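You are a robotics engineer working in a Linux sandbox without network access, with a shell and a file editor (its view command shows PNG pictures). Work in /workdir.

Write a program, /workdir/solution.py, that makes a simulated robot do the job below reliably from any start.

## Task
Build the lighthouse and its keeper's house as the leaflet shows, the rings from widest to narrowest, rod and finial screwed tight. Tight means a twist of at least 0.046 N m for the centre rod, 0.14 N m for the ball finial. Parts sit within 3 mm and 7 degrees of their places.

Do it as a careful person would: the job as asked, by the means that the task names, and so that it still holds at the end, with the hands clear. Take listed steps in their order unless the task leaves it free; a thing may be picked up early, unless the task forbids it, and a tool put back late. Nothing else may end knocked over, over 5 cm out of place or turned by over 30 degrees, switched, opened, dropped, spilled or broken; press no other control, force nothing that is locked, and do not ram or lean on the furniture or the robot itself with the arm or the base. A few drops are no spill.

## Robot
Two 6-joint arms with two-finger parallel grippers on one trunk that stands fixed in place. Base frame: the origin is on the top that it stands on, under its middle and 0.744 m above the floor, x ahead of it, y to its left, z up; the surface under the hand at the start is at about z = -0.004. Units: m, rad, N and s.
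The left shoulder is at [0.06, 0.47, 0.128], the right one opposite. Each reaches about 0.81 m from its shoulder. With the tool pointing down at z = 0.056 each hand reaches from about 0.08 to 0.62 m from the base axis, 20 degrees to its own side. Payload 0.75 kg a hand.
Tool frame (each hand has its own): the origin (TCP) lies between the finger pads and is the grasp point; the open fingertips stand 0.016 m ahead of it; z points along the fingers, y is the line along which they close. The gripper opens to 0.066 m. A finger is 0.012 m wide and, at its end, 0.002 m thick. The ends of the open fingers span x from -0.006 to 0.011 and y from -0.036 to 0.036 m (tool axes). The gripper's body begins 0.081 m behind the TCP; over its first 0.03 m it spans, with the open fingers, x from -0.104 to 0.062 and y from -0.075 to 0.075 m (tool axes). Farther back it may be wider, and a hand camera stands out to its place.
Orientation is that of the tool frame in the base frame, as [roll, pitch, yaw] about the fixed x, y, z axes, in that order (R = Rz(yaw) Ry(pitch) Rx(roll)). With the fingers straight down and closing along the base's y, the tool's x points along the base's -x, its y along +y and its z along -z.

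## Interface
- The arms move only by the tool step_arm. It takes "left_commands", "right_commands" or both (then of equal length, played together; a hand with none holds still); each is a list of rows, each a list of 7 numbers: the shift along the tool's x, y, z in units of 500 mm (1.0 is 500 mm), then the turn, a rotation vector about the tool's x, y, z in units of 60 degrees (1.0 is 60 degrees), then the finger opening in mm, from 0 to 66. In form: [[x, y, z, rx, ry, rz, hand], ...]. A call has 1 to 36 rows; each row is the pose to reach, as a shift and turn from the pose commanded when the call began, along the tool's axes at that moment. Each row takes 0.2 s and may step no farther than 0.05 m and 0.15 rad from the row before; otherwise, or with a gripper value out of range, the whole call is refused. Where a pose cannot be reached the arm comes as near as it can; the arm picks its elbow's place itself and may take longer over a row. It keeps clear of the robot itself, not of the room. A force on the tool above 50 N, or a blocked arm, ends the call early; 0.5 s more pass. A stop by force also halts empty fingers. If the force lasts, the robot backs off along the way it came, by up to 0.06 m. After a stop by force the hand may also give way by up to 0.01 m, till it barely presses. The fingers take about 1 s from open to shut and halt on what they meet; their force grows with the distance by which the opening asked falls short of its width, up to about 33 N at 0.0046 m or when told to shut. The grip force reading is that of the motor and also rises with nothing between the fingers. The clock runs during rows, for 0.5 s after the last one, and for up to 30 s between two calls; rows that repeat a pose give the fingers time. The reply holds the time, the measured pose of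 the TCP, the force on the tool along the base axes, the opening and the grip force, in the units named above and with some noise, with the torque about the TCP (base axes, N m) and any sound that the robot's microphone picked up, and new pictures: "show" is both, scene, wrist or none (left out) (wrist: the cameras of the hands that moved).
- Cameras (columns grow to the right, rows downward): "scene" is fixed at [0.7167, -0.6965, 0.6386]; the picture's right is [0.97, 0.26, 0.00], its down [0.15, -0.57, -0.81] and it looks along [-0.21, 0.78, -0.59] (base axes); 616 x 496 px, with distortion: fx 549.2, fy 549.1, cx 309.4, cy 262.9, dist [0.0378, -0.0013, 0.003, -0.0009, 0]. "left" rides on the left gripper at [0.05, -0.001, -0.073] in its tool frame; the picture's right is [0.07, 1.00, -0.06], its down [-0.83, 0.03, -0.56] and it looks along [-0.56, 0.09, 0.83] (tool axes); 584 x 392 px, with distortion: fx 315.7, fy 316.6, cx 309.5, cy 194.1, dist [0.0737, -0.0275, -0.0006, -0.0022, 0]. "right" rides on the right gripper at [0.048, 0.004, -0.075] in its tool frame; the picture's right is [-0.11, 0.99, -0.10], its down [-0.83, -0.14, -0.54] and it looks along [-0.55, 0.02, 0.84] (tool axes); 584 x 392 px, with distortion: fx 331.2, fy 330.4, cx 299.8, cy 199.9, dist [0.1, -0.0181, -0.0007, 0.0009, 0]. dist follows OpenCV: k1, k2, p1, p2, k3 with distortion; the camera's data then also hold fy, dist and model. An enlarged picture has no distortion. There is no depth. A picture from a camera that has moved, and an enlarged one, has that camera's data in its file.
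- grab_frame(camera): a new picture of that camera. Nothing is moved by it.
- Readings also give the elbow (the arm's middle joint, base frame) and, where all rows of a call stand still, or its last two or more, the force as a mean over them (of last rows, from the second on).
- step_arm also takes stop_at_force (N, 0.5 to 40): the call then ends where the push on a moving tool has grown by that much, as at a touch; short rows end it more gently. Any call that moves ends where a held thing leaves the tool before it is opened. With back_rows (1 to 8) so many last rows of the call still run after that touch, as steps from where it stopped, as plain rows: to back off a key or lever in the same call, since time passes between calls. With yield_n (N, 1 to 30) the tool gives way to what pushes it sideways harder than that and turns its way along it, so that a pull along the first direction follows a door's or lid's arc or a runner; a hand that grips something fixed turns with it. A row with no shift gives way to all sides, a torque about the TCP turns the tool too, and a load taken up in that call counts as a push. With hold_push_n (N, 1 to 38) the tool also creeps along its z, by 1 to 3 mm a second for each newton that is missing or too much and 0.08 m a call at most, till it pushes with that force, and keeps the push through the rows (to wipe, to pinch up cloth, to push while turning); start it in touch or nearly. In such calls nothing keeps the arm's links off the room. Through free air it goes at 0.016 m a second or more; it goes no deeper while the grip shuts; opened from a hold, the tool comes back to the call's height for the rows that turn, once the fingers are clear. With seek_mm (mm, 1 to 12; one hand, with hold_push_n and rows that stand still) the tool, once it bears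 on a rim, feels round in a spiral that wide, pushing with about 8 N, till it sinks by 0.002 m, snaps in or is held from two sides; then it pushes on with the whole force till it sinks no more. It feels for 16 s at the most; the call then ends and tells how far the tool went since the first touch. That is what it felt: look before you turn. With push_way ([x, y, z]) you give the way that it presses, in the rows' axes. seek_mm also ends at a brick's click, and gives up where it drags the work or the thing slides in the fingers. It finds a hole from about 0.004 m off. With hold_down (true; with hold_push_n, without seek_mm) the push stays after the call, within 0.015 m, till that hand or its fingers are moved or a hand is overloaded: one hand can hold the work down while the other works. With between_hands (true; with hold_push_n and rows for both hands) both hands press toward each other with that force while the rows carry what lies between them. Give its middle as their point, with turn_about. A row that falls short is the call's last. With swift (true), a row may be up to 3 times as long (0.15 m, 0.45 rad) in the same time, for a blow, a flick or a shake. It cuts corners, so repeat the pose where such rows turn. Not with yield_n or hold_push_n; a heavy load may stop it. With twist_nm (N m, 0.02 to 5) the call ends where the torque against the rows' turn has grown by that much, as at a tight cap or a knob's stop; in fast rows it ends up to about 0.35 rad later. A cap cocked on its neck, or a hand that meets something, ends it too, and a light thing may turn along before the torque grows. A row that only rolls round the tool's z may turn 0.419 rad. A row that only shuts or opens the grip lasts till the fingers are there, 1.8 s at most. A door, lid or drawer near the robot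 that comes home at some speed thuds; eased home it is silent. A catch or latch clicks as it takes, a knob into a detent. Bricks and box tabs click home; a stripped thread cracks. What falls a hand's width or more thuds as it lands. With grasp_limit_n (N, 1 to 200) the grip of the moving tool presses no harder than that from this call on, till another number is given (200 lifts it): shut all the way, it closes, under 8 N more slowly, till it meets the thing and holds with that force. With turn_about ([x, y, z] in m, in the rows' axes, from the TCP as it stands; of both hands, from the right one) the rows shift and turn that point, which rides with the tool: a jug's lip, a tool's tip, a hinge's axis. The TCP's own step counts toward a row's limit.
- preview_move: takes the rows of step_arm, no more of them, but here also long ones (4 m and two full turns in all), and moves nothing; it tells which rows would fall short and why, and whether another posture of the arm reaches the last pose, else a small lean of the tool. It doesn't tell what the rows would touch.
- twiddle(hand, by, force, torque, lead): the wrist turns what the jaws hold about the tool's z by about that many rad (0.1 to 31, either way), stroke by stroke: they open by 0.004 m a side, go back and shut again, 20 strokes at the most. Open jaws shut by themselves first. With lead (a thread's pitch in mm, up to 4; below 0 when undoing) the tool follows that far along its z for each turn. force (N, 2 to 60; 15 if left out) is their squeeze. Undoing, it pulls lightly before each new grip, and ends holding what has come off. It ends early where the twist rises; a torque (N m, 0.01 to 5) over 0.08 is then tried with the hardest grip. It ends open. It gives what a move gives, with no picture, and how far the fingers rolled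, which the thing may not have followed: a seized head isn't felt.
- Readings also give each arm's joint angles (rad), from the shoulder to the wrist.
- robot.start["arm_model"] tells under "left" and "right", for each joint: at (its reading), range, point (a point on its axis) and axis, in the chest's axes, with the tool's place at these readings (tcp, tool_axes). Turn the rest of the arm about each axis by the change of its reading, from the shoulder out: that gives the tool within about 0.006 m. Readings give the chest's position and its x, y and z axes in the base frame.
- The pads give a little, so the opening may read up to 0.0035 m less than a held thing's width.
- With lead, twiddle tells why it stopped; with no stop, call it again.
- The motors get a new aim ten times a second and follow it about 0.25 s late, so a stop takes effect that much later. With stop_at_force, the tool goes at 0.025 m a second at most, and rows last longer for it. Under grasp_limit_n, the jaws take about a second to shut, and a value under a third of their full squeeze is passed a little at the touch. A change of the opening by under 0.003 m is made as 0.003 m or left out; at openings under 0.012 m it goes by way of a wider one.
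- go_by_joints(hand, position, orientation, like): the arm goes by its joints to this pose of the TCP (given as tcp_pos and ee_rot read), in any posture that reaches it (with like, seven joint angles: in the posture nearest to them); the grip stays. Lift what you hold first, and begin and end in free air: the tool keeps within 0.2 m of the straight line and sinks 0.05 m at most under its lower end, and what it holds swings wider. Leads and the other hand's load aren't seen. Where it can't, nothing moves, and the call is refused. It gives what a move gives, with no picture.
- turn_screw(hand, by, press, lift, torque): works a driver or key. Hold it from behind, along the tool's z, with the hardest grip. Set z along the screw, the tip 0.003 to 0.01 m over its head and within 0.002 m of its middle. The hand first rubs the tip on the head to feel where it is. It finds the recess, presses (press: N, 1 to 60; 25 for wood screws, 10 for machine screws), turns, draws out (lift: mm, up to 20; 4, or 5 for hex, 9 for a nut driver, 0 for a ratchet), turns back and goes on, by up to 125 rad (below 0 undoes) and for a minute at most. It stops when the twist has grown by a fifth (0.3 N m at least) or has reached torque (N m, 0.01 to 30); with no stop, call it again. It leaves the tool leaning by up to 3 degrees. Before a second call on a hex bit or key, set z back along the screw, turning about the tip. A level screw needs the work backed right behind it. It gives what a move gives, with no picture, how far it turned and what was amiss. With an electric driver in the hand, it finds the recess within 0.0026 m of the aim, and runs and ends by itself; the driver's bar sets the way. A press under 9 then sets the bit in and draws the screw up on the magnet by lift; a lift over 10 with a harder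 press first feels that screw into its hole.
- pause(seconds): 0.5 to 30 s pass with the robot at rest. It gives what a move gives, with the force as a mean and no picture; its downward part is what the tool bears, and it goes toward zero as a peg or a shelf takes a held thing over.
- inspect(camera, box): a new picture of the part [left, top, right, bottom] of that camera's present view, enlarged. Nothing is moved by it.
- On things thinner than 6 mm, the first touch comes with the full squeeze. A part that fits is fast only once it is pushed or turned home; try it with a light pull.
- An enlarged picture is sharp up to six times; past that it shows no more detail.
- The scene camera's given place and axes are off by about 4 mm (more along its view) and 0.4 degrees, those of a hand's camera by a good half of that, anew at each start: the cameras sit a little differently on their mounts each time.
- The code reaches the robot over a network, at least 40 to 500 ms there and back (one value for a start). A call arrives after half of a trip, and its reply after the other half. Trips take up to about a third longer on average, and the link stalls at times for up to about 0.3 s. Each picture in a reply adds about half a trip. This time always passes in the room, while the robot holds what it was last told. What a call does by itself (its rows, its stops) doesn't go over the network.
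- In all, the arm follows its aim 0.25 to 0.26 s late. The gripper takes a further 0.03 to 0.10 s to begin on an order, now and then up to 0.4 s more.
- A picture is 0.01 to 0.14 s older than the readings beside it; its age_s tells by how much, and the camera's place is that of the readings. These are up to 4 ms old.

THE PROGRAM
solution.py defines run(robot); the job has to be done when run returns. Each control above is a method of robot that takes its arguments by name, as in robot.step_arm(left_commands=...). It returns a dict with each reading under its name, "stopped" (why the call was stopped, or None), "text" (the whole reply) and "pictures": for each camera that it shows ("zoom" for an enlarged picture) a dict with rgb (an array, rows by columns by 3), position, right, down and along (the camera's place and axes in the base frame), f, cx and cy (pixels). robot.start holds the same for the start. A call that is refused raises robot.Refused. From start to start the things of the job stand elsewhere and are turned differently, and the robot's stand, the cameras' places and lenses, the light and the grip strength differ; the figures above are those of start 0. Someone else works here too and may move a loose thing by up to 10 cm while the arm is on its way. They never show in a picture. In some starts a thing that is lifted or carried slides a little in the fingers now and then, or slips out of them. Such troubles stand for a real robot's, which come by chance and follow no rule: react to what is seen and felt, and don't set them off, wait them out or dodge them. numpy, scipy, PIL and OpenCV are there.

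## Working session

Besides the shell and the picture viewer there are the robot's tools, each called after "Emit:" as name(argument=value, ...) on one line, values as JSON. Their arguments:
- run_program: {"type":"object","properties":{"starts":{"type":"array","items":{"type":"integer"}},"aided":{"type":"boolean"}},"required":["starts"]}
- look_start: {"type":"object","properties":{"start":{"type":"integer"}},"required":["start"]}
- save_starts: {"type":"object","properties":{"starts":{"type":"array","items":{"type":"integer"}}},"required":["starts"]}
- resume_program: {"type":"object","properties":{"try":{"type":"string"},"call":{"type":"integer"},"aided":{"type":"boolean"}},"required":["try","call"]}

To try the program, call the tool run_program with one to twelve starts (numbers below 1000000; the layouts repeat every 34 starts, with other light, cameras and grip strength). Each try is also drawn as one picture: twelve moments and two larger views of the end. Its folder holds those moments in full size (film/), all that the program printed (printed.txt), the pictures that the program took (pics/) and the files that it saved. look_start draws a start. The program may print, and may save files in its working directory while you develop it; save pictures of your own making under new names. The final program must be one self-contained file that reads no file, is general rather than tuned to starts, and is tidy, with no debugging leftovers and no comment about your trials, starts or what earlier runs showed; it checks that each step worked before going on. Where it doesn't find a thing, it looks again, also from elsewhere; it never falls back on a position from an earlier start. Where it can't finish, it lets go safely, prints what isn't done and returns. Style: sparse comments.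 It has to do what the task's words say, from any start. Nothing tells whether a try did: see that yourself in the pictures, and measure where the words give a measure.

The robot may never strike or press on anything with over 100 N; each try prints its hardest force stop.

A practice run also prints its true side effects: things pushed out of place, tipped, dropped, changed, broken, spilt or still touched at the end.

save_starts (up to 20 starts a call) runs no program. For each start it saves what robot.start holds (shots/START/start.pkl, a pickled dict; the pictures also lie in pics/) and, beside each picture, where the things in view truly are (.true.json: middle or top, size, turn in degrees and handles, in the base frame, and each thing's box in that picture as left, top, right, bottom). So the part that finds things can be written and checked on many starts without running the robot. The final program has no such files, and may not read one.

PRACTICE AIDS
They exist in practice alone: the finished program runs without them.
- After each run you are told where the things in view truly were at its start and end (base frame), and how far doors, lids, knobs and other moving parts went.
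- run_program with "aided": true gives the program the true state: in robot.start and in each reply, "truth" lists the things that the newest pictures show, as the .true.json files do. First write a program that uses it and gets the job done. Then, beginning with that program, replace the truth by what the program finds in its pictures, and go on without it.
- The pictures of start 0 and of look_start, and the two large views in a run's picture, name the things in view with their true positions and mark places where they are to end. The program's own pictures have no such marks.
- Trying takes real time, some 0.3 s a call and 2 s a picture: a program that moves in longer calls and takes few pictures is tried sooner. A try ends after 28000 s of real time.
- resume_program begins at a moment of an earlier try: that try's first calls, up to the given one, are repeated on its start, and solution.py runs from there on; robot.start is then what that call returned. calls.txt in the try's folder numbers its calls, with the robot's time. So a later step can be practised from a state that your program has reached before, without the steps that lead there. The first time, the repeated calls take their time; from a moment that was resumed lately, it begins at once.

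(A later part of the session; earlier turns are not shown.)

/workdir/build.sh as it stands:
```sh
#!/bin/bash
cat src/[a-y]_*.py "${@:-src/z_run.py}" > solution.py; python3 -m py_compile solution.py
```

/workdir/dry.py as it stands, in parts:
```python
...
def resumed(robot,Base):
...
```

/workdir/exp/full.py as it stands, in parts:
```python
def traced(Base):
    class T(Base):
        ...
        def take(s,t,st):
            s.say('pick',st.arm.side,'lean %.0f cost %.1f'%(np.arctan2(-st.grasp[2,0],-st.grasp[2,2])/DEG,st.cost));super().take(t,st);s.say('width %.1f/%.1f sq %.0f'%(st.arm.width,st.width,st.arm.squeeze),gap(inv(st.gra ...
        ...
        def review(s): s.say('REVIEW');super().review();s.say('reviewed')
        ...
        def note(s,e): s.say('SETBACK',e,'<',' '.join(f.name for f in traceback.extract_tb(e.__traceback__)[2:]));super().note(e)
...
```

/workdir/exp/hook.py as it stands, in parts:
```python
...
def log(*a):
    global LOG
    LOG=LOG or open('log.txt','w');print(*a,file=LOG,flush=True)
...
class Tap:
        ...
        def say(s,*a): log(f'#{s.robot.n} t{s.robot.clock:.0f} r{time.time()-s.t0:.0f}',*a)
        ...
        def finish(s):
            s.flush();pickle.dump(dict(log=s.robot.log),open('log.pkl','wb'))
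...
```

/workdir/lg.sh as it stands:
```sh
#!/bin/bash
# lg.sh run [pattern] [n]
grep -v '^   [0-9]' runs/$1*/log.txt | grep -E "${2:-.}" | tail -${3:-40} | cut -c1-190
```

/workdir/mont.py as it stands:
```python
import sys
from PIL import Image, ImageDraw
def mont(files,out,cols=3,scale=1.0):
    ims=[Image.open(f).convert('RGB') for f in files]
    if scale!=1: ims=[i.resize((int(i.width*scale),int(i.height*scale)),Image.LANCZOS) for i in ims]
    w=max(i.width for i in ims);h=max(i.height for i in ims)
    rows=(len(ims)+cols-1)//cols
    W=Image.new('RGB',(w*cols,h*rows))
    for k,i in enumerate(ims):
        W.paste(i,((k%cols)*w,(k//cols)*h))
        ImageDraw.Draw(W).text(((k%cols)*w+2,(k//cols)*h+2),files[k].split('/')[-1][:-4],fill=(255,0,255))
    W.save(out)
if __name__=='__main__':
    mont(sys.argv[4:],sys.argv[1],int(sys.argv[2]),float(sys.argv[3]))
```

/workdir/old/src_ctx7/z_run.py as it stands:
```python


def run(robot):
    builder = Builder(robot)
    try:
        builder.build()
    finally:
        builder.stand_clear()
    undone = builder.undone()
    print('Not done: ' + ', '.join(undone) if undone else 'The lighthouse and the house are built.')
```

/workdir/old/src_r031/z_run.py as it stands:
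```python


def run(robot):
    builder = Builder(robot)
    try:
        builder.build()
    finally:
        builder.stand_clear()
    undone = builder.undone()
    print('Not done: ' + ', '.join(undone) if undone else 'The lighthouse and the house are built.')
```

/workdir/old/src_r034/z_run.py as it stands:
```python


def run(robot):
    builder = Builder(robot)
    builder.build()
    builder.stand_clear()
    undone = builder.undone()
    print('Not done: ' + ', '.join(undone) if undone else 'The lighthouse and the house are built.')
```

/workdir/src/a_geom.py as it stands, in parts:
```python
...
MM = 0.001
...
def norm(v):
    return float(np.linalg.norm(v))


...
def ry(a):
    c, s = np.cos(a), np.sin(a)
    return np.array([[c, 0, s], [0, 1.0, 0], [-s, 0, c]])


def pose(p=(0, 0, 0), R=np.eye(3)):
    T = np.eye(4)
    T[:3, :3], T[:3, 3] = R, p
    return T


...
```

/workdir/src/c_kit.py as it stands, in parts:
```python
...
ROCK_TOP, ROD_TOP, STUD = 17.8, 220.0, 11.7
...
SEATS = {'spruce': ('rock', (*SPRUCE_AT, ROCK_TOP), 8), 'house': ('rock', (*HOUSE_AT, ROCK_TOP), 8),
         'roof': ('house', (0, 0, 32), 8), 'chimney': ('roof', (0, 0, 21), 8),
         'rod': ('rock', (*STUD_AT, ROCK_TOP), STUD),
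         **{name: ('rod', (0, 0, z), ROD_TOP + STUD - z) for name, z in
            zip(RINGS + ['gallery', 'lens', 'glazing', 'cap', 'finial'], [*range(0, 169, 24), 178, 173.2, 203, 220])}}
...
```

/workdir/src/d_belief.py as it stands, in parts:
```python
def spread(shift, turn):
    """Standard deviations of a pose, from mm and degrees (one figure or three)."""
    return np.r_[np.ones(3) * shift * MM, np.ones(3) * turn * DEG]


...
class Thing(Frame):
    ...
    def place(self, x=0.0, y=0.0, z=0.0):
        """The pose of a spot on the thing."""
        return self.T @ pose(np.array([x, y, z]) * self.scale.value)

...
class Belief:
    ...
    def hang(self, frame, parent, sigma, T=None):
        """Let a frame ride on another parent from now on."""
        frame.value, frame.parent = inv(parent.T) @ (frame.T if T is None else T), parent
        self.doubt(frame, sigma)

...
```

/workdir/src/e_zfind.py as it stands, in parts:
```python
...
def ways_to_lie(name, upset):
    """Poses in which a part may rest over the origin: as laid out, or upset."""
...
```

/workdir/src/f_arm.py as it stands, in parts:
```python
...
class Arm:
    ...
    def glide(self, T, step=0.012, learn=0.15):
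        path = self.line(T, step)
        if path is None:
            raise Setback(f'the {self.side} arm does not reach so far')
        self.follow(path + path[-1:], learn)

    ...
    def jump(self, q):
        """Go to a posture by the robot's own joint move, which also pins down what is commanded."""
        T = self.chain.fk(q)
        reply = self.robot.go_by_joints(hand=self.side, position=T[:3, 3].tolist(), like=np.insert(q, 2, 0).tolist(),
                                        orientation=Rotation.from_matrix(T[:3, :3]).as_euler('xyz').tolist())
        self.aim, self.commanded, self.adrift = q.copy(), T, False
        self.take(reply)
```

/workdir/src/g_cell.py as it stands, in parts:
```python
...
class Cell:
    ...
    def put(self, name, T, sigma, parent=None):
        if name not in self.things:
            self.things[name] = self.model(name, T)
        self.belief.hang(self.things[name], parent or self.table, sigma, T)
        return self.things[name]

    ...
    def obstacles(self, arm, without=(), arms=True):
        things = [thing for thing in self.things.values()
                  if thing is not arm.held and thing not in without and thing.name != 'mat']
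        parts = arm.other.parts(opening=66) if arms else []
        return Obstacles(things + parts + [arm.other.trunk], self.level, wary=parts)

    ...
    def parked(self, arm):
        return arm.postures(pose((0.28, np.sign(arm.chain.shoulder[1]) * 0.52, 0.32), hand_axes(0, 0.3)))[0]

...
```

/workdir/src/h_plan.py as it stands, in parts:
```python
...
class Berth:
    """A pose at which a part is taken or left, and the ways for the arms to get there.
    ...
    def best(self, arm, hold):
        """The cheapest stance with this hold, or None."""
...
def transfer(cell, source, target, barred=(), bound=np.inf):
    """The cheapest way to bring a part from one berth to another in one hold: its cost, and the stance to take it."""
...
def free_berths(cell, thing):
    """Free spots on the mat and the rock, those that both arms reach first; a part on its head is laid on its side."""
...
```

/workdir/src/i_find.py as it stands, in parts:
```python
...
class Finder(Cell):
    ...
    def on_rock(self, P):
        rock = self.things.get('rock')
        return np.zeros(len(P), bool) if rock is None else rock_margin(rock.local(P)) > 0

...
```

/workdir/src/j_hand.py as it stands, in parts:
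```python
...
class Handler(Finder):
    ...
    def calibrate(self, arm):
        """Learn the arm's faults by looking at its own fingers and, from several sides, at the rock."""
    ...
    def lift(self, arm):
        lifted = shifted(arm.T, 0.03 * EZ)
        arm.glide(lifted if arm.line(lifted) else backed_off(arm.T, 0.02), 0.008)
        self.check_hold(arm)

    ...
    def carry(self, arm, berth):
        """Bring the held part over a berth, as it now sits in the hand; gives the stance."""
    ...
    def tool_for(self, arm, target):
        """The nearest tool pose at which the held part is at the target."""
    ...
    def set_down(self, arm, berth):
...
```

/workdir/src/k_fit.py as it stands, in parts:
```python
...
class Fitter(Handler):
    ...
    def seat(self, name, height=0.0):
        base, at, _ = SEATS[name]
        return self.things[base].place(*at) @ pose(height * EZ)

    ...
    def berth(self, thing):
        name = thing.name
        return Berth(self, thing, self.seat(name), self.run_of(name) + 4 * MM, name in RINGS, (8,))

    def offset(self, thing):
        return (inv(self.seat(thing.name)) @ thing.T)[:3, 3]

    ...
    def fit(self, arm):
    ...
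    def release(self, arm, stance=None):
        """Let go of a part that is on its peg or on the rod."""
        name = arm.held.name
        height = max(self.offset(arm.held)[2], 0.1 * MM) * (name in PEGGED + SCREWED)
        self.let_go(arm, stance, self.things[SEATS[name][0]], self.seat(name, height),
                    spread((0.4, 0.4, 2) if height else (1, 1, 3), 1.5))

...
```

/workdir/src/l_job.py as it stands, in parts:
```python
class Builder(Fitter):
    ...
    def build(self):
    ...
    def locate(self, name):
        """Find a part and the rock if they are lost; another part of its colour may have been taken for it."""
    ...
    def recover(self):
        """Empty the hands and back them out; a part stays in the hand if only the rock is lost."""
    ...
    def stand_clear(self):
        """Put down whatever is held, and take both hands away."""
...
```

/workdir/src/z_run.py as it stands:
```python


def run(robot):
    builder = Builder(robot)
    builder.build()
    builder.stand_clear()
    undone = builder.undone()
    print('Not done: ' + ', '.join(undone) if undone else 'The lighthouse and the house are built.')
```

```bash
cd /workdir && cat > exp/e23.py <<'EOF'
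def hop(c,t,berths):
    src=Berth(c,t,t.T);best=(np.inf,None,None)
    for b in berths:
        cost,st=transfer(c,src,b,bound=best[0])
        if st: best=(cost,st,b)
    c.say('HOP',best[0],best[2].T[:3,3]/MM,best[2].T[:3,2]);c.take(t,best[1]);c.lift(best[1].arm);c.set_down(best[1].arm,best[2])
class Done(BaseException): pass
def run(robot):
    c=resumed(robot,traced(Builder));me=int(os.getcwd().split('start')[-1])
    c.screw=lambda t:c.say('SKIP SCREW',c.offset(t)/MM)
    try:
        for a in c.arms: a.jump(a.q-[0,.35,0,0,0,0])
        for a in c.arms: a.jump(c.parked(a))
        c.locate('spruce')
        while c.raw: c.calibrate(c.raw.pop())
        rod=c.locate('rod');fit=c.fit
        if me==214: c.todo=list(SEATS)[:5]
        elif me in(44,215,45):
            c.say('ROD WAS',rod.T[:3,2]*10);c.put('rod',rod.place(z=ROD_TOP)@pose(R=ry(np.pi)),spread(3,1));c.handled.add('rod');c.todo=['rod']
            ex=c.examine
            def examine(t): ex(t);c.say('NOW',t.T[:3,2]*10)
            c.examine=examine
            if me==44:
                t=c.things['spruce'];B=[b for b in itertools.islice(free_berths(c,t),60) if not c.on_rock(b.T[None,:3,3])[0]]
                P=c.obstacles(c.arms[0],[t],arms=False).points
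                B=sorted(B,key=lambda b:-np.linalg.norm((P-b.T[:3,3])[:,:2],axis=1).min())[:2]
                try: hop(c,t,[Berth(c,t,b.T@w,.01,spares=(12,)) for b in B for w in ways_to_lie('spruce',True)[::4]])
                except Setback as e: c.note(e);c.recover();c.lost=[]
                c.belief.hang(t,c.things['rock'],spread(.3,.2),c.seat('spruce'))
                try: c.review()
                except Setback as e: c.note(e)
            else:
                c.todo.append('lens')
                def f(arm):
                    if arm.held.name=='lens': c.carry(arm,c.berth(arm.held));c.say('CARRIED');raise Done
                    fit(arm)
                c.fit=f
        else:
            c.todo=['spruce','rod']
            def f(arm):
                if arm.held.name!='rod': return fit(arm)
                del c.fit;st=c.carry(arm,c.berth(arm.held));a=me*1.7
                off=pose((.0085*np.cos(a),.0085*np.sin(a),0))
                arm.glide(c.tool_for(arm,c.seat('rod',.015)@off),.006);c.say('SABOTAGE');c.release(arm,st)
            c.fit=f
        c.save=c.finish
        try: c.build();c.stand_clear();c.say('FINISHED',c.todo)
        except Done: pass
    except Exception: log(traceback.format_exc())
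    c.finish()
EOF
./build.sh exp/hook.py exp/full.py && time N=1800 python3 dry.py 031_start169 170; ./build.sh exp/hook.py exp/full.py exp/e23.py
```

```text
The chimney is in place, 0.1 mm off.
The rod has had 8.6 turns, the last with twists of [0.0, 0.0, 0.0, 0.0, 0.0, 0.0] N m.
The rod is in place, 0.0 mm off.
The ring 1 is in place, 0.0 mm off.
The ring 2 is in place, 0.0 mm off.
The ring 3 is in place, 0.0 mm off.
The ring 4 is in place, 0.0 mm off.
The ring 5 is in place, 0.0 mm off.
The ring 6 is in place, 0.0 mm off.
The ring 7 is in place, 0.0 mm off.
The gallery is in place, 0.0 mm off.
The lens is in place, 0.0 mm off.
The glazing is in place, 0.0 mm off.
The cap is in place, 0.0 mm off.
The finial has had 7.8 turns, the last with twists of [0.0, 0.0, 0.0, 0.0, 0.0, 0.0] N m.
The finial is in place, 0.0 mm off.
10 run 5.75 w21.7 sq10 [ 0.  -0.   0.4] rock [478.6  30.8] 94.3
#617 t1 r106 stroke 200 6-12 tz 0.10/0.10 run 5.88 w21.7 sq10 [ 0.  -0.   0.3] rock [478.6  30.8] 94.3
#622 t1 r106 stroke 200 6-12 tz 0.10/0.10 run 6.00 w21.7 sq10 [ 0.  -0.   0.1] rock [478.6  30.8] 94.3
#627 t1 r106 stroke 200 6-12 tz 0.10/0.10 run 6.13 w21.7 sq10 [ 0. -0.  0.] rock [478.6  30.8] 94.3
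#632 t1 r106 stroke 200 6-12 tz 0.10/0.10 run 6.25 w21.7 sq10 [ 0. -0.  0.] rock [478.6  30.8] 94.3
#637 t1 r106 stroke 200 6-12 tz 0.10/0.10 run 6.38 w21.7 sq10 [ 0. -0.  0.] rock [478.6  30.8] 94.3
#642 t1 r106 stroke 200 6-12 tz 0.10/0.10 run 6.50 w21.7 sq10 [ 0. -0.  0.] rock [478.6  30.8] 94.3
#647 t1 r106 stroke 200 6-12 tz 0.10/0.10 run 6.63 w21.7 sq10 [ 0. -0.  0.] rock [478.6  30.8] 94.3
#652 t1 r106 stroke 200 6-12 tz 0.10/0.10 run 6.75 w21.7 sq10 [ 0. -0.  0.] rock [478.6  30.8] 94.3
#657 t1 r106 stroke 200 6-12 tz 0.10/0.10 run 6.88 w21.7 sq10 [ 0. -0.  0.] rock [478.6  30.8] 94.3
#662 t1 r106 stroke 200 6-12 tz 0.10/0.10 run 7.00 w21.7 sq10 [ 0. -0.  0.] rock [478.6  30.8] 94.3
#667 t1 r106 stroke 200 6-12 tz 0.10/0.10 run 7.13 w21.7 sq10 [ 0. -0.  0.] rock [478.6  30.8] 94.3
#672 t1 r106 stroke 200 6-12 tz 0.10/0.10 run 7.25 w21.7 sq10 [ 0. -0.  0.] rock [478.6  30.8] 94.3
#677 t1 r106 stroke 200 6-12 tz 0.10/0.10 run 7.38 w21.7 sq10 [ 0. -0.  0.] rock [478.6  30.8] 94.3
#682 t1 r106 stroke 200 6-12 tz 0.10/0.10 run 7.50 w21.7 sq10 [ 0. -0.  0.] rock [478.6  30.8] 94.3
#687 t1 r106 stroke 200 6-12 tz 0.10/0.10 run 7.63 w21.7 sq10 [ 0. -0.  0.] rock [478.6  30.8] 94.3
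#692 t1 r107 stroke 200 6-12 tz 0.10/0.10 run 7.75 w21.7 sq10 [ 0. -0.  0.] rock [478.6  30.8] 94.3
#695 t1 r107 DONE finial [ 0. -0.  0.] rock [478.6  30.8] 94.3
#695 t1 r107 REVIEW
#697 t1 r107 reviewed
#698 t1 r107 FINISHED []

real	1m47.286s
user	1m45.893s
sys	0m0.114s
```

Emit:
run_program(starts=[214,44,215,45,47,48,49,50], aided=true)

```text
start 214: the program ran to its end; ended at 479 s after 312 calls; force stops 0; side effects: none; picture: runs/035_start214/film.png
truly, at the start (base frame, m): rock base middle [0.47, -0.039, 0.017], turned 118.0 degrees; tower ring middle [0.499, -0.296, 0.014], turned -100.0 degrees; tower ring middle [0.47, 0.3, 0.014], turned 117.0 degrees; tower ring middle [0.443, -0.212, 0.014], turned 65.0 degrees; tower ring middle [0.675, -0.23, 0.014], turned 75.0 degrees; tower ring middle [0.353, 0.128, 0.014], turned 45.0 degrees; tower ring middle [0.632, 0.023, 0.014], turned 168.0 degrees; tower ring middle [0.329, 0.211, 0.014], turned -26.0 degrees; gallery middle [0.578, -0.286, 0.012], turned -79.0 degrees; beacon lens middle [0.476, 0.398, 0.013], turned -114.0 degrees; lamp glazing middle [0.589, 0.206, 0.017], turned -151.0 degrees; tower roof middle [0.664, -0.375, 0.012], turned -44.0 degrees; keeper house middle [0.315, 0.294, 0.022], turned 28.0 degrees; house roof middle [0.414, -0.332, 0.015], turned 167.0 degrees; chimney middle [0.415, 0.25, 0.013], turned 45.0 degrees; toy spruce middle [0.524, -0.412, 0.032], turned -153.0 degrees
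truly, at the end (base frame, m): rock base middle [0.47, -0.038, 0.017], turned 119.0 degrees; tower ring middle [0.499, -0.296, 0.014], turned -100.0 degrees; tower ring middle [0.47, 0.3, 0.014], turned 117.0 degrees; tower ring middle [0.443, -0.212, 0.014], turned 65.0 degrees; tower ring middle [0.675, -0.23, 0.014], turned 75.0 degrees; tower ring middle [0.353, 0.128, 0.014], turned 45.0 degrees; tower ring middle [0.632, 0.023, 0.014], turned 168.0 degrees; tower ring middle [0.329, 0.211, 0.014], turned -26.0 degrees; gallery middle [0.578, -0.286, 0.012], turned -79.0 degrees; beacon lens middle [0.476, 0.398, 0.013], turned -114.0 degrees; lamp glazing middle [0.589, 0.206, 0.017], turned -151.0 degrees; tower roof middle [0.664, -0.375, 0.012], turned -44.0 degrees; keeper house middle [0.497, -0.061, 0.04], turned 119.0 degrees; house roof middle [0.497, -0.062, 0.066], turned -61.0 degrees; chimney middle [0.497, -0.061, 0.082], turned -78.0 degrees; toy spruce middle [0.487, -0.13, 0.05], turned -95.0 degrees
The spruce is in place, 0.5 mm off.
The house is in place, 0.3 mm off.
The roof is in place, 0.6 mm off.
The chimney is in place, 0.3 mm off.
The rod is in place, 5.7 mm off.

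start 44: the program ran to its end; ended at 64 s after 32 calls; force stops 0; side effects: none; picture: runs/035_start44/film.png
truly, at the start (base frame, m): rock base middle [0.47, -0.039, 0.017], turned 118.0 degrees; tower ring middle [0.499, -0.296, 0.014], turned -100.0 degrees; tower ring middle [0.47, 0.3, 0.014], turned 117.0 degrees; tower ring middle [0.443, -0.212, 0.014], turned 65.0 degrees; tower ring middle [0.675, -0.23, 0.014], turned 75.0 degrees; tower ring middle [0.353, 0.128, 0.014], turned 45.0 degrees; tower ring middle [0.632, 0.023, 0.014], turned 168.0 degrees; tower ring middle [0.329, 0.211, 0.014], turned -26.0 degrees; gallery middle [0.578, -0.286, 0.012], turned -79.0 degrees; beacon lens middle [0.476, 0.398, 0.013], turned -114.0 degrees; lamp glazing middle [0.589, 0.206, 0.017], turned -151.0 degrees; tower roof middle [0.664, -0.375, 0.012], turned -44.0 degrees; keeper house middle [0.315, 0.294, 0.022], turned 28.0 degrees; house roof middle [0.414, -0.332, 0.015], turned 167.0 degrees; chimney middle [0.415, 0.25, 0.013], turned 45.0 degrees; toy spruce middle [0.524, -0.412, 0.032], turned -153.0 degrees
truly, at the end (base frame, m): rock base middle [0.47, -0.039, 0.017], turned 118.0 degrees; tower ring middle [0.499, -0.296, 0.014], turned -100.0 degrees; tower ring middle [0.47, 0.3, 0.014], turned 117.0 degrees; tower ring middle [0.443, -0.212, 0.014], turned 65.0 degrees; tower ring middle [0.675, -0.23, 0.014], turned 75.0 degrees; tower ring middle [0.353, 0.128, 0.014], turned 45.0 degrees; tower ring middle [0.632, 0.023, 0.014], turned 168.0 degrees; tower ring middle [0.329, 0.211, 0.014], turned -26.0 degrees; gallery middle [0.578, -0.286, 0.012], turned -79.0 degrees; beacon lens middle [0.476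, 0.398, 0.013], turned -114.0 degrees; lamp glazing middle [0.589, 0.206, 0.017], turned -151.0 degrees; tower roof middle [0.664, -0.375, 0.012], turned -44.0 degrees; keeper house middle [0.315, 0.294, 0.022], turned 28.0 degrees; house roof middle [0.414, -0.332, 0.015], turned 167.0 degrees; chimney middle [0.415, 0.25, 0.013], turned 45.0 degrees; toy spruce middle [0.524, -0.412, 0.032], turned -153.0 degrees

start 215: the program ran to its end; ended at 189 s after 90 calls; force stops 0; side effects: lh lens is still touched; picture: runs/035_start215/film.png
truly, at the start (base frame, m): rock base middle [0.463, -0.058, 0.012], turned 98.0 degrees; tower ring middle [0.662, -0.056, 0.01], turned -177.0 degrees; tower ring middle [0.409, 0.17, 0.01], turned 10.0 degrees; tower ring middle [0.411, -0.234, 0.01], turned 12.0 degrees; tower ring middle [0.55, 0.256, 0.01], turned -170.0 degrees; tower ring middle [0.648, -0.262, 0.01], turned 13.0 degrees; tower ring middle [0.5, -0.418, 0.01], turned -75.0 degrees; tower ring middle [0.649, 0.189, 0.01], turned 141.0 degrees; gallery middle [0.336, -0.371, 0.001], turned 24.0 degrees; beacon lens middle [0.672, 0.01, 0.008], turned 169.0 degrees; lamp glazing middle [0.391, 0.264, 0.01], turned -124.0 degrees; tower roof middle [0.662, -0.159, 0.007], turned 8.0 degrees; keeper house middle [0.468, 0.252, 0.017], turned -46.0 degrees; house roof middle [0.435, -0.322, 0.012], turned 124.0 degrees; chimney middle [0.648, 0.228, 0.008], turned -26.0 degrees; toy spruce middle [0.631, -0.403, 0.027], turned -161.0 degrees
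truly, at the end (base frame, m): rock base middle [0.463, -0.059, 0.012], turned 98.0 degrees; tower ring middle [0.662, -0.056, 0.01], turned -177.0 degrees; tower ring middle [0.409, 0.17, 0.01], turned 10.0 degrees; tower ring middle [0.411, -0.234, 0.01], turned 12.0 degrees; tower ring middle [0.55, 0.256, 0.01], turned -170.0 degrees; tower ring middle [0.648, -0.262, 0.01], turned 13.0 degrees; tower ring middle [0.5, -0.418, 0.01], turned -75.0 degrees; tower ring middle [0.649, 0.189, 0.01], turned 141.0 degrees; gallery middle [0.336, -0.371, 0.001], turned 24.0 degrees; beacon lens middle [0.437, -0.004, 0.283], turned -163.0 degrees; lamp glazing middle [0.391, 0.264, 0.01], turned -124.0 degrees; tower roof middle [0.662, -0.159, 0.007], turned 8.0 degrees; keeper house middle [0.468, 0.252, 0.017], turned -46.0 degrees; house roof middle [0.435, -0.322, 0.012], turned 124.0 degrees; chimney middle [0.648, 0.228, 0.008], turned -26.0 degrees; toy spruce middle [0.631, -0.403, 0.027], turned -161.0 degrees
The rod is in place, 4.2 mm off.

start 45: the program ran to its end; ended at 216 s after 89 calls; force stops 0; side effects: lh lens is still touched; picture: runs/035_start45/film.png
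truly, at the start (base frame, m): rock base middle [0.463, -0.058, 0.012], turned 98.0 degrees; tower ring middle [0.662, -0.056, 0.01], turned -177.0 degrees; tower ring middle [0.409, 0.17, 0.01], turned 10.0 degrees; tower ring middle [0.411, -0.234, 0.01], turned 12.0 degrees; tower ring middle [0.549, 0.256, 0.01], turned -170.0 degrees; tower ring middle [0.648, -0.262, 0.01], turned 13.0 degrees; tower ring middle [0.5, -0.418, 0.01], turned -75.0 degrees; tower ring middle [0.649, 0.189, 0.01], turned 141.0 degrees; gallery middle [0.336, -0.371, 0.001], turned 24.0 degrees; beacon lens middle [0.672, 0.01, 0.008], turned 169.0 degrees; lamp glazing middle [0.391, 0.264, 0.01], turned -124.0 degrees; tower roof middle [0.662, -0.158, 0.007], turned 8.0 degrees; keeper house middle [0.468, 0.252, 0.017], turned -46.0 degrees; house roof middle [0.435, -0.322, 0.012], turned 124.0 degrees; chimney middle [0.648, 0.228, 0.008], turned -26.0 degrees; toy spruce middle [0.631, -0.403, 0.027], turned -161.0 degrees
truly, at the end (base frame, m): rock base middle [0.463, -0.058, 0.012], turned 98.0 degrees; tower ring middle [0.578, -0.102, 0.01], turned 172.0 degrees; tower ring middle [0.409, 0.17, 0.01], turned 10.0 degrees; tower ring middle [0.411, -0.234, 0.01], turned 12.0 degrees; tower ring middle [0.55, 0.256, 0.01], turned -170.0 degrees; tower ring middle [0.648, -0.262, 0.01], turned 13.0 degrees; tower ring middle [0.501, -0.418, 0.01], turned -75.0 degrees; tower ring middle [0.649, 0.189, 0.01], turned 141.0 degrees; gallery middle [0.336, -0.371, 0.001], turned 24.0 degrees; beacon lens middle [0.456, 0.014, 0.283], turned 123.0 degrees; lamp glazing middle [0.391, 0.264, 0.01], turned -124.0 degrees; tower roof middle [0.662, -0.158, 0.007], turned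 8.0 degrees; keeper house middle [0.468, 0.252, 0.017], turned -46.0 degrees; house roof middle [0.435, -0.322, 0.012], turned 124.0 degrees; chimney middle [0.648, 0.228, 0.008], turned -26.0 degrees; toy spruce middle [0.631, -0.403, 0.027], turned -161.0 degrees
The rod is in place, 4.8 mm off.

start 47: the program ran to its end; ended at 313 s after 208 calls; force stops 0; side effects: none; picture: runs/035_start47/film.png
truly, at the start (base frame, m): rock base middle [0.404, 0.067, 0.018], turned 98.0 degrees; tower ring middle [0.368, 0.404, 0.015], turned -113.0 degrees; tower ring middle [0.256, 0.304, 0.009], turned -117.0 degrees; tower ring middle [0.49, -0.246, 0.015], turned -49.0 degrees; tower ring middle [0.347, -0.193, 0.015], turned 115.0 degrees; tower ring middle [0.576, 0.103, 0.015], turned -151.0 degrees; tower ring middle [0.563, -0.224, 0.015], turned 56.0 degrees; tower ring middle [0.494, 0.481, 0.012], turned -45.0 degrees; gallery middle [0.36, -0.126, 0.012], turned 68.0 degrees; beacon lens middle [0.478, 0.406, 0.013], turned 33.0 degrees; lamp glazing middle [0.353, 0.258, 0.018], turned 94.0 degrees; tower roof middle [0.602, 0.026, 0.012], turned 107.0 degrees; keeper house middle [0.27, 0.376, 0.02], turned -146.0 degrees; house roof middle [0.318, -0.315, 0.011], turned -85.0 degrees; chimney middle [0.582, 0.268, 0.013], turned -105.0 degrees; toy spruce middle [0.395, -0.338, 0.032], turned 0.0 degrees
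truly, at the end (base frame, m): rock base middle [0.404, 0.068, 0.018], turned 98.0 degrees; tower ring middle [0.368, 0.404, 0.015], turned -113.0 degrees; tower ring middle [0.256, 0.304, 0.009], turned -117.0 degrees; tower ring middle [0.49, -0.246, 0.015], turned -49.0 degrees; tower ring middle [0.347, -0.193, 0.015], turned 115.0 degrees; tower ring middle [0.576, 0.103, 0.015], turned -151.0 degrees; tower ring middle [0.563, -0.224, 0.015], turned 56.0 degrees; tower ring middle [0.494, 0.481, 0.012], turned -45.0 degrees; gallery middle [0.36, -0.126, 0.012], turned 68.0 degrees; beacon lens middle [0.478, 0.407, 0.013], turned 33.0 degrees; lamp glazing middle [0.353, 0.258, 0.018], turned 94.0 degrees; tower roof middle [0.602, 0.026, 0.012], turned 107.0 degrees; keeper house middle [0.27, 0.376, 0.02], turned -146.0 degrees; house roof middle [0.318, -0.315, 0.011], turned -85.0 degrees; chimney middle [0.582, 0.268, 0.013], turned -105.0 degrees; toy spruce middle [0.388, -0.02, 0.049], turned -85.0 degrees
The spruce is in place, 0.4 mm off.
Lost: lost sight of the rock
Lost: lost sight of the rock
Lost: lost sight of the rock
Lost: lost sight of the rock
Lost: lost sight of the rock
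Setback: the rod was not home
The rod is in place, 5.7 mm off.

start 48: the program ran to its end; ended at 290 s after 155 calls; force stops 0; side effects: none; picture: runs/035_start48/film.png
truly, at the start (base frame, m): rock base middle [0.422, 0.043, 0.015], turned 101.0 degrees; tower ring middle [0.618, -0.313, 0.012], turned -56.0 degrees; tower ring middle [0.646, -0.176, 0.012], turned -48.0 degrees; tower ring middle [0.454, -0.214, 0.012], turned 54.0 degrees; tower ring middle [0.376, 0.209, 0.012], turned -117.0 degrees; tower ring middle [0.603, 0.105, 0.012], turned -4.0 degrees; tower ring middle [0.662, -0.071, 0.01], turned 100.0 degrees; tower ring middle [0.401, 0.393, 0.012], turned 157.0 degrees; gallery middle [0.427, -0.11, 0.009], turned 142.0 degrees; beacon lens middle [0.469, 0.435, 0.011], turned -30.0 degrees; lamp glazing middle [0.24, 0.329, 0.009], turned -18.0 degrees; tower roof middle [0.443, 0.3, 0.009], turned -6.0 degrees; keeper house middle [0.314, 0.387, 0.019], turned -126.0 degrees; house roof middle [0.38, -0.331, 0.009], turned -89.0 degrees; chimney middle [0.565, 0.313, 0.011], turned -151.0 degrees; toy spruce middle [0.48, -0.309, 0.029], turned -119.0 degrees
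truly, at the end (base frame, m): rock base middle [0.424, 0.041, 0.015], turned 100.0 degrees; tower ring middle [0.618, -0.313, 0.012], turned -56.0 degrees; tower ring middle [0.646, -0.176, 0.012], turned -48.0 degrees; tower ring middle [0.454, -0.214, 0.012], turned 54.0 degrees; tower ring middle [0.377, 0.213, 0.012], turned -119.0 degrees; tower ring middle [0.603, 0.105, 0.012], turned -4.0 degrees; tower ring middle [0.662, -0.071, 0.01], turned 100.0 degrees; tower ring middle [0.401, 0.393, 0.012], turned 157.0 degrees; gallery middle [0.427, -0.11, 0.009], turned 142.0 degrees; beacon lens middle [0.469, 0.435, 0.011], turned -30.0 degrees; lamp glazing middle [0.24, 0.329, 0.009], turned -18.0 degrees; tower roof middle [0.443, 0.3, 0.009], turned -6.0 degrees; keeper house middle [0.314, 0.387, 0.019], turned -126.0 degrees; house roof middle [0.38, -0.331, 0.009], turned -89.0 degrees; chimney middle [0.565, 0.313, 0.011], turned -151.0 degrees; toy spruce middle [0.411, -0.047, 0.045], turned 160.0 degrees
The spruce is in place, 0.9 mm off.
Lost: lost sight of the rod
The rod is in place, 5.2 mm off.

start 49: the program ran to its end; ended at 281 s after 162 calls; force stops 0; side effects: none; picture: runs/035_start49/film.png
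truly, at the start (base frame, m): rock base middle [0.435, -0.012, 0.01], turned 99.0 degrees; tower ring middle [0.708, -0.288, 0.005], turned -53.0 degrees; tower ring middle [0.319, 0.293, 0.001], turned 15.0 degrees; tower ring middle [0.378, -0.31, 0.001], turned -137.0 degrees; tower ring middle [0.616, 0.333, 0.007], turned 17.0 degrees; tower ring middle [0.525, -0.16, 0.007], turned 161.0 degrees; tower ring middle [0.433, 0.158, 0.007], turned -73.0 degrees; tower ring middle [0.611, -0.213, 0.007], turned -129.0 degrees; gallery middle [0.412, -0.206, 0.004], turned 157.0 degrees; beacon lens middle [0.557, 0.044, 0.006], turned 140.0 degrees; lamp glazing middle [0.639, 0.177, 0.01], turned -113.0 degrees; tower roof middle [0.564, -0.332, 0.004], turned 12.0 degrees; keeper house middle [0.403, 0.249, 0.015], turned 18.0 degrees; house roof middle [0.458, -0.34, 0.009], turned -9.0 degrees; chimney middle [0.481, 0.302, 0.006], turned 140.0 degrees; toy spruce middle [0.65, -0.408, 0.018], turned -56.0 degrees
truly, at the end (base frame, m): rock base middle [0.437, -0.011, 0.01], turned 100.0 degrees; tower ring middle [0.709, -0.287, 0.005], turned -53.0 degrees; tower ring middle [0.319, 0.293, 0.001], turned 15.0 degrees; tower ring middle [0.378, -0.31, 0.001], turned -137.0 degrees; tower ring middle [0.617, 0.333, 0.007], turned 17.0 degrees; tower ring middle [0.526, -0.16, 0.007], turned 161.0 degrees; tower ring middle [0.434, 0.159, 0.007], turned -73.0 degrees; tower ring middle [0.613, -0.213, 0.007], turned -129.0 degrees; gallery middle [0.414, -0.206, 0.004], turned 157.0 degrees; beacon lens middle [0.558, 0.044, 0.006], turned 140.0 degrees; lamp glazing middle [0.64, 0.178, 0.01], turned -113.0 degrees; tower roof middle [0.565, -0.332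, 0.004], turned 12.0 degrees; keeper house middle [0.403, 0.249, 0.015], turned 18.0 degrees; house roof middle [0.459, -0.34, 0.009], turned -9.0 degrees; chimney middle [0.482, 0.303, 0.006], turned 140.0 degrees; toy spruce middle [0.424, -0.1, 0.041], turned -30.0 degrees
The spruce is in place, 0.4 mm off.
Setback: the rod was not home
The rod is in place, 5.5 mm off.

start 50: the program ran to its end; ended at 571 s after 342 calls; force stops 0; side effects: none; picture: runs/035_start50/film.png
truly, at the start (base frame, m): rock base middle [0.465, -0.038, 0.014], turned 75.0 degrees; tower ring middle [0.516, -0.369, 0.011], turned 82.0 degrees; tower ring middle [0.481, 0.256, 0.011], turned -31.0 degrees; tower ring middle [0.325, -0.322, 0.006], turned 146.0 degrees; tower ring middle [0.411, 0.135, 0.011], turned -173.0 degrees; tower ring middle [0.492, -0.209, 0.011], turned -54.0 degrees; tower ring middle [0.421, -0.285, 0.011], turned 13.0 degrees; tower ring middle [0.644, 0.124, 0.011], turned -165.0 degrees; gallery middle [0.408, -0.202, 0.009], turned -29.0 degrees; beacon lens middle [0.561, 0.34, 0.01], turned -127.0 degrees; lamp glazing middle [0.338, 0.233, 0.009], turned 38.0 degrees; tower roof middle [0.643, -0.247, 0.009], turned 119.0 degrees; keeper house middle [0.395, 0.299, 0.019], turned 95.0 degrees; house roof middle [0.339, -0.42, 0.012], turned 130.0 degrees; chimney middle [0.645, 0.034, 0.01], turned 51.0 degrees; toy spruce middle [0.66, -0.342, 0.023], turned -26.0 degrees
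truly, at the end (base frame, m): rock base middle [0.464, -0.04, 0.014], turned 76.0 degrees; tower ring middle [0.516, -0.369, 0.011], turned 82.0 degrees; tower ring middle [0.481, 0.256, 0.011], turned -31.0 degrees; tower ring middle [0.325, -0.322, 0.006], turned 146.0 degrees; tower ring middle [0.411, 0.135, 0.011], turned -173.0 degrees; tower ring middle [0.492, -0.209, 0.011], turned -54.0 degrees; tower ring middle [0.421, -0.285, 0.011], turned 13.0 degrees; tower ring middle [0.644, 0.124, 0.011], turned -165.0 degrees; gallery middle [0.408, -0.202, 0.009], turned -29.0 degrees; beacon lens middle [0.56, 0.34, 0.01], turned -127.0 degrees; lamp glazing middle [0.338, 0.233, 0.009], turned 38.0 degrees; tower roof middle [0.643, -0.247, 0.009], turned 119.0 degrees; keeper house middle [0.395, 0.299, 0.019], turned 95.0 degrees; house roof middle [0.339, -0.42, 0.012], turned 130.0 degrees; chimney middle [0.645, 0.034, 0.01], turned 51.0 degrees; toy spruce middle [0.416, -0.116, 0.046], turned 50.0 degrees
The spruce is in place, 0.6 mm off.
Setback: the rod was not home
Lost: lost sight of the rod
Setback: the rod does not go on
The rod is in place, 5.8 mm off.
```

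```bash
cd /workdir; ./build.sh; tail -8 runs/035_start44/log.txt | cut -c1-160; for s in 215 45; do echo == $s; ./lg.sh 035_start$s 'ROD|NOW|pick|width|SETB|CARR|^!|REV|rev'; done; echo == 214; ./lg.sh 035_start214 'witness|SETB|^!|REV|rev|thread|line_up' 22; echo == 47; ./lg.sh 035_start47 'pick|width|SETB|SABO|^!|REV|rev|exam|survey|sits'
```

```text
  File "solution.py", line 2448, in run
    try: hop(c,t,[Berth(c,t,b.T@w,.01,spares=(12,)) for b in B for w in ways_to_lie('spruce',True)[::4]])
         ~~~^^^^^^^^^^^^^^^^^^^^^^^^^^^^^^^^^^^^^^^^^^^^^^^^^^^^^^^^^^^^^^^^^^^^^^^^^^^^^^^^^^^^^^^^^^^^^
  File "solution.py", line 2427, in hop
    c.say('HOP',best[0],best[2].T[:3,3]/MM,best[2].T[:3,2]);c.take(t,best[1]);c.lift(best[1].arm);c.set_down(best[1].arm,best[2])
                        ^^^^^^^^^
AttributeError: 'NoneType' object has no attribute 'T'

== 215
#30 t60 r101 ROD WAS [ -0.4 -10.   -0.1]
#42 t98 r141 NOW [ -0.4 -10.    0. ]
#42 t98 r142 pick right lean 52 cost 0.9
#52 t116 r162 width 9.9/11.1 sq 33 [-2.   0.5  1.4 -0.3 -0.2  0.1]
#77 t146 r220 pick left lean 58 cost 4.2
#86 t179 r245 width 20.1/20.6 sq 16 [ 0.7  0.1  0.4 -0.  -0.1  0.2]
#90 t189 r258 CARRIED
== 45
#32 t69 r123 ROD WAS [ -0.4 -10.   -0. ]
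#44 t108 r169 NOW [ -0.4 -10.   -0. ]
#44 t108 r170 pick right lean 52 cost 0.9
#54 t126 r189 width 10.1/11.2 sq 32 [-3.3  0.  -0.3  0.4 -0.   0.3]
#73 t154 r254 pick left lean 58 cost 5.8
#85 t207 r292 width 20.4/20.7 sq 16 [-4.7  0.  -0.9 -0.2 -0.3 -0.1]
#89 t216 r303 CARRIED
== 214
#45 t93 r140 witness left thread
    48 thread [11.  12.2 58.7] tilt 0.2 rock [464.8 -45.7] 118.1 [-10.3 -10.6   0.1] lrs
#104 t159 r235 witness right thread
    106 thread [16.8  1.5 53.3] tilt 0.4 rock [465.4 -44.9] 118.7 [-15.5  17.5  -1.9] lr
#154 t225 r330 witness left thread
    157 thread [ 1.7 11.5 62.8] tilt 0.7 rock [465.6 -44.3] 118.7 [ -9.2 -10.1  -1.6] lrs
#222 t326 r476 witness right thread
    225 thread [15.4  1.  55.2] tilt 0.5 rock [465.9 -44.6] 118.6 [-16.   16.4  -3.3] lr
#277 t403 r616 witness right thread
    278 thread [26.8 -8.8 26.4] tilt 1.2 rock [466.1 -45.1] 118.7 [-4.   3.7  4.7] r
#281 t410 r626 witness right watch_held
#285 t419 r638 witness right watch_held
#289 t427 r650 witness right watch_held
#294 t436 r665 witness right watch_held
#299 t445 r689 witness right watch_held
#305 t449 r696 REVIEW
#310 t471 r716 witness left review
#311 t471 r717 reviewed
== 47
#13 t6 r40 survey scene 18 missing []
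#32 t61 r112 pick right lean 30 cost 0.7
#40 t79 r135 width 28.9/30.1 sq 23 [-0.   0.  -0.8 -0.   0.3  0.2]
    71 sits [-0.1  0.  -0.4] tilt 0.4 rock [406.7  65. ] 97.9  lrs
#71 t114 r212 pick right lean 52 cost 1.9
#82 t140 r249 width 10.2/11.2 sq 33 [-1.6  0.   0.4  0.  -0.1  0. ]
#88 t154 r267 SABOTAGE
#92 t157 r273 SETBACK lost sight of the rock < step sits watch watch
#105 t172 r290 survey scene 0 missing []
#106 t172 r291 SETBACK lost sight of the rock < step sits watch watch
#119 t184 r304 survey scene 0 missing []
#120 t184 r305 SETBACK lost sight of the rock < step sits watch watch
#133 t197 r319 survey scene 0 missing []
#134 t197 r320 SETBACK lost sight of the rock < step sits watch watch
#147 t210 r334 survey scene 0 missing []
#148 t210 r335 SETBACK lost sight of the rock < step sits watch watch
#161 t222 r349 survey scene 0 missing []
    162 sits [ 1.9 -4.8  0.8] tilt 0.2 rock [407.4  65.2] 97.5  s
#162 t222 r350 SETBACK the rod was not home < step
#177 t264 r386 examined rod tilt 0 -> 1
#177 t264 r386 pick left lean 30 cost 0.4
#184 t279 r401 width 9.9/11.2 sq 33 [-1.4  0.3  0.7 -0.3 -0.3 -0.2]
    205 sits [0.2 0.1 5.7] tilt 0.3 rock [406.2  66.6] 97.8  lrs
#205 t301 r436 REVIEW
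#208 t313 r446 reviewed
```

```bash
cd /workdir && for s in 48 49 50; do echo == $s; ./lg.sh 035_start$s 'pick|width|SETB|SABO|^!|REV|rev|exam|survey|sits|witness' 40 | sed -n '/SABO/,$p'; done
```

```text
== 48
#88 t162 r262 SABOTAGE
#92 t165 r268 SETBACK lost sight of the rod < step sits watch watch
#105 t181 r295 survey scene 1 missing []
#114 t212 r320 examined rod tilt 92 -> 95
#114 t212 r334 pick left lean -82 cost 0.7
#124 t239 r358 width 9.6/11.1 sq 31 [ 1.  -0.6  0.7  0.  -0.1  0.2]
#130 t258 r383 witness right thread
#145 t273 r414 witness right watch_held
    152 sits [ 0.3 -0.4  5.2] tilt 0.3 rock [418.8  40. ] 100.0  lrs
#152 t277 r422 REVIEW
#155 t290 r433 reviewed
== 49
#106 t174 r308 SABOTAGE
    110 sits [ 0.8  1.2 10. ] tilt 1.0 rock [437.3 -16.3] 99.9  s
#110 t177 r314 SETBACK the rod was not home < step
#125 t221 r353 examined rod tilt 1 -> 0
#125 t221 r353 pick left lean 30 cost 0.4
#135 t245 r377 width 9.8/11.2 sq 33 [-0.5  0.3  1.  -0.   0.   0.3]
#140 t255 r390 witness right thread
    159 sits [0.2 0.1 5.5] tilt 0.3 rock [438.2 -15.7] 99.6  lrs
#159 t268 r414 REVIEW
#162 t281 r423 reviewed
== 50
#118 t182 r266 SABOTAGE
    122 sits [-0.1 -0.1 10.3] tilt 2.4 rock [464.6 -45.1] 75.2  
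#122 t186 r273 SETBACK the rod was not home < step
#135 t231 r319 SETBACK lost sight of the rod < step examine examine
#148 t246 r347 survey scene 1 missing []
#158 t286 r380 examined rod tilt 91 -> 90
#158 t286 r382 pick left lean 58 cost 0.8
#169 t308 r401 width 10.1/11.2 sq 33 [-4.5  0.2  3.4 -0.5 -0.4 -0.2]
#175 t327 r427 witness right thread
#272 t411 r629 witness right watch_held
#275 t413 r640 SETBACK the rod does not go on < step fit thread
#305 t490 r725 examined rod tilt 90 -> 89
#305 t490 r732 pick right lean 62 cost 1.0
#314 t521 r757 width 9.9/11.3 sq 33 [ 2.  -0.2 -1.6 -0.4  0.4 -0.3]
#320 t542 r786 witness left thread
    339 sits [0.1 0.1 5.8] tilt 0.4 rock [463.4 -45.1] 75.9  ls
#339 t558 r816 REVIEW
#342 t570 r827 reviewed
```

```bash
cd /workdir && sed -n '/#277/,/REVIEW/p' runs/035_start214/log.txt | cut -c1-130 | grep -v 'house\|roof\|chimney' | head -70
```

```text
#277 t403 r616 witness right thread
   278r rock     sh0.85 n135 su4 d[-0.9 -0.8  2.1  0.1 -0.1  0.1] err[-4.4 -3.3  3.1] tilt 0.1/0
   278r rod      sh1.00 n52 su2 d[ 2.3  1.1 -3.8  0.5  0.3  0.5] 
    278 thread [26.8 -8.8 26.4] tilt 1.2 rock [466.1 -45.1] 118.7 [-4.   3.7  4.7] r
   280r rock     sh0.92 n148 su1 d[ 0.2  1.4 -0.2 -0.1 -0.1  0.1] err[-4.4 -2.   3.5] tilt 0.1/0
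   280r rod      sh1.00 n60 su1 d[-0.2 -0.9  0.1 -0.1  0.  -0.1] 
    280 watch_held [ 1.3  2.6 11.9] tilt 0.9 rock [466.1 -43.8] 118.7 [-7.4  7.6  5.4] r
#281 t410 r626 witness right watch_held
   282r rock     sh0.96 n147 su5 d[-2.3  0.1  0.1 -0.4 -0.3  0.3] err[-4.4 -2.   3.5] tilt 0.1/0
   282r rod      sh0.93 n75 su2 d[-1.4 -1.4  0.6 -0.3  0.4 -0.2] 
    282 watch_held [ 0.5  4.6 13.1] tilt 1.0 rock [466.1 -43.7] 118.7 [-8.1  7.4  5.5] r
   284r rock     sh0.96 n159 su3 d[ 0.  -0.5  0.7 -0.2 -0.3 -0.2] err[-4.3 -2.   3.3] tilt 0.1/0
   284r rod      sh0.96 n70 su0 d[ 0.1  0.2 -0.2 -0.2  0.1  0. ] 
    284 watch_held [ 2.3  2.3 11.9] tilt 0.6 rock [466.2 -43.9] 118.4 [-9.5  5.9  5.4] r
#285 t419 r638 witness right watch_held
   286r rock     sh0.96 n137 su3 d[-1.7 -0.7  1.2 -0.1 -0.   0.3] err[-4.3 -2.2  3.3] tilt 0.1/0
   286r rod      sh1.00 n58 su1 d[ 0.3 -0.2  0.6  0.4  0.1 -0.1] 
    286 watch_held [ 2.   2.1 12.5] tilt 0.7 rock [466. -44.] 118.6 [-9.9  5.8  4.6] r
   288r rock     sh0.96 n120 su0 d[-0.   0.   0.  -0.   0.   0.1] err[-4.5 -2.2  3.3] tilt 0.1/0
   288r rod      sh1.00 n51 su1 d[-0.1  0.2 -0.4  0.  -0.1 -0. ] 
    288 watch_held [ 0.3  0.  14.1] tilt 0.4 rock [466. -44.] 118.6 [-10.5   5.8   4.6] r
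#289 t427 r650 witness right watch_held
   290r rock     sh0.96 n157 su2 d[-1.3 -1.5  1.  -0.1  0.1  0.1] err[-4.6 -2.2  3.3] tilt 0.1/0
   290r rod      sh0.81 n72 su2 d[-0.7  0.2  0.6 -0.1 -0.1  0. ] 
    290 watch_held [ 0.7  0.4 14.5] tilt 0.4 rock [466.  -44.2] 118.6 [-7.2  4.6  4.8] r
   292s rock     sh0.90 n112 su9 d[-0.3 -0.1  0.1  0.1 -0.3  0.3] err[-4.5 -2.9  3.3] tilt 0.1/0
   293r rock     sh0.96 n166 su1 d[ 0.1 -0.3  0.3  0.  -0.  -0.1] err[-4.5 -2.9  3.3] tilt 0.1/0
   293r rod      sh0.90 n67 su1 d[ 0.3  0.2 -0.1 -0.1 -0.1  0. ] 
    293 watch_held [-0.1 -0.5 15.8] tilt 0.2 rock [465.9 -44.8] 118.8 [-11.    7.6   4.9] r
#294 t436 r665 witness right watch_held
   295s rock     sh0.92 n112 su8 d[-0.2  0.1  0.1  0.  -0.3  0.2] err[-4.6 -3.   3.3] tilt 0.1/0
   296r rock     sh0.95 n146 su1 d[-0.8 -0.   0.9  0.   0.  -0.1] err[-4.6 -3.   3.3] tilt 0.1/0
   296r rod      sh1.00 n53 su1 d[ 0.3 -0.4 -0.1  0.1 -0.  -0. ] 
    296 watch_held [-0.4 -0.5 15.8] tilt 0.1 rock [465.9 -44.8] 118.9 [-9.8  6.9  5.2] r
   298r rock     sh0.96 n142 su0 d[ 0.5 -0.1  0.1  0.   0.1  0.1] err[-4.  -3.   3.3] tilt 0.1/0
   298r rod      sh1.00 n61 su1 d[ 0.1 -0.2 -0.1 -0.  -0.1 -0. ] 
    298 watch_held [-0.1  0.   5.5] tilt 0.1 rock [466.5 -44.8] 119.0 [-8.7  8.5  6.2] r
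#299 t445 r689 witness right watch_held
   300r rock     sh0.99 n142 su2 d[-1.3 -1.3  0.7 -0.1  0.2 -0.3] err[-4.  -3.   3.4] tilt 0.1/0
   300r rod      sh0.68 n80 su5 d[-0.3 -0.5 -1.3 -0.1  0.   0.1] 
    300 watch_held [-0.7  0.7  5.1] tilt 0.1 rock [466.6 -44.5] 118.8 [-8.9  6.2  5.6] r
#300 t445 r690 let go drop 0
   303s rod      sh0.99 n104 su0 d[-1.1 -0.1  0.3 -0.5  0.1  0.3] 
   303s rock     sh0.87 n97 su8 d[-0.1  0.8 -0.  -0.1  0.  -0.4] err[-4.2 -2.7  3.4] tilt 0.1/0
   304r rod      sh0.76 n143 su3 d[ 0.4  0.5  0.3  0.6 -0.2 -0.1] 
   304r rock     sh0.94 n60 su4 d[ 0.   0.9 -0.2  0.   0.   0.3] err[-4.2 -2.5  3.4] tilt 0.1/0
   305l rod      sh0.97 n111 su2 d[ 1.1 -0.4  0.5  0.1 -0.5  0. ] 
    305 sits [0.6 0.2 5.7] tilt 0.1 rock [466.3 -44.4] 118.6  rs
#305 t449 r696 SKIP SCREW [0.6 0.2 5.7]
#305 t449 r696 DONE rod [ 0. -0.  0.] rock [466.3 -44.4] 118.6
#305 t449 r696 REVIEW
```

```bash
cd /workdir && sed -n '/SABO/,/#120/p' runs/035_start47/log.txt | cut -c1-130 | grep  'rod\|rock' | head -20; echo; sed -n '/#175/,/#275/p' runs/035_start50/log.txt | grep 'thread\|line_up' | cut -c1-130 | head -24; cat strip.py
```

```text
   91s rod      MOVED sh0.99 n154 su11 d[ 20.1 -13.7  -2.4   1.1   0.6  -6.1] 
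   91s rock     NO sh0.18 n77 su17 d[-9.9  4.2  0.3  0.   0.1 -4.2] err[ 18.2 -13.5   0.8] tilt 0.1/0
   92r rod      sh0.85 n57 su10 d[-10.9   7.6  -4.2  -0.6  -0.3   2.6] 
#92 t157 r273 SETBACK lost sight of the rock < step sits watch watch
#94 t163 r278 STEP rod
   105s rock     MOVED sh0.92 n192 su7 d[-12.2  10.4   0.   -0.1   0.2   4.1] err[4.1 0.9 0.9] tilt 0.1/0
   105s rock     sh0.91 n188 su2 d[ 0.   0.   0.  -0.1  0.2  0. ] err[4.1 1.  0.9] tilt 0.1/0
   106s rod      sh0.86 n161 su6 d[ 5.   2.6 -0.2 -0.2  0.2 -1.3] 
   106s rock     NO sh0.99 n92 su65 d[-2.7 -2.9  1.1 -0.2  0.2  1.1] err[7.6 3.3 0.8] tilt 0.1/0
#106 t172 r291 SETBACK lost sight of the rock < step sits watch watch
#108 t180 r295 STEP rod
   119s rock     MOVED sh0.90 n194 su2 d[-3.3 -2.5  0.  -0.1  0.1  1.3] err[4.2 0.8 0.8] tilt 0.1/0
   119s rock     sh0.91 n186 su2 d[ 0.  -0.1  0.  -0.1  0.1  0. ] err[4.2 0.7 0.8] tilt 0.1/0
   120s rod      sh0.86 n161 su6 d[ 5.4  1.6 -0.4  0.   0.1 -1.4] 
   120s rock     NO sh0.97 n92 su51 d[-3.2 -1.7  0.8 -0.1  0.2  1.2] err[8.  2.1 0.8] tilt 0.1/0
#120 t184 r305 SETBACK lost sight of the rock < step sits watch watch

#175 t327 r427 witness right thread
    177 thread [25.9  6.6 40.2] tilt 0.2 rock [465.1 -44.6] 75.3 [-10.7   6.3  -0.8] rs
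#275 t413 r640 SETBACK the rod does not go on < step fit thread
# strip.py RUN from to [cols scale step] -> v/s.png
import sys,glob,re
from mont import mont
r=glob.glob(f'runs/{sys.argv[1]}*')[0];a,b=int(sys.argv[2]),int(sys.argv[3])
F=sorted((int(re.search(r'/(\d+)_zoom',f).group(1)),f) for f in glob.glob(r+'/pics/*_zoom.png'))
F=[f for n,f in F if a<=n<=b][::int(sys.argv[6]) if len(sys.argv)>6 else 1];print(len(F))
mont(F,'v/s.png',int(sys.argv[4]) if len(sys.argv)>4 else 6,float(sys.argv[5]) if len(sys.argv)>5 else .4)
```

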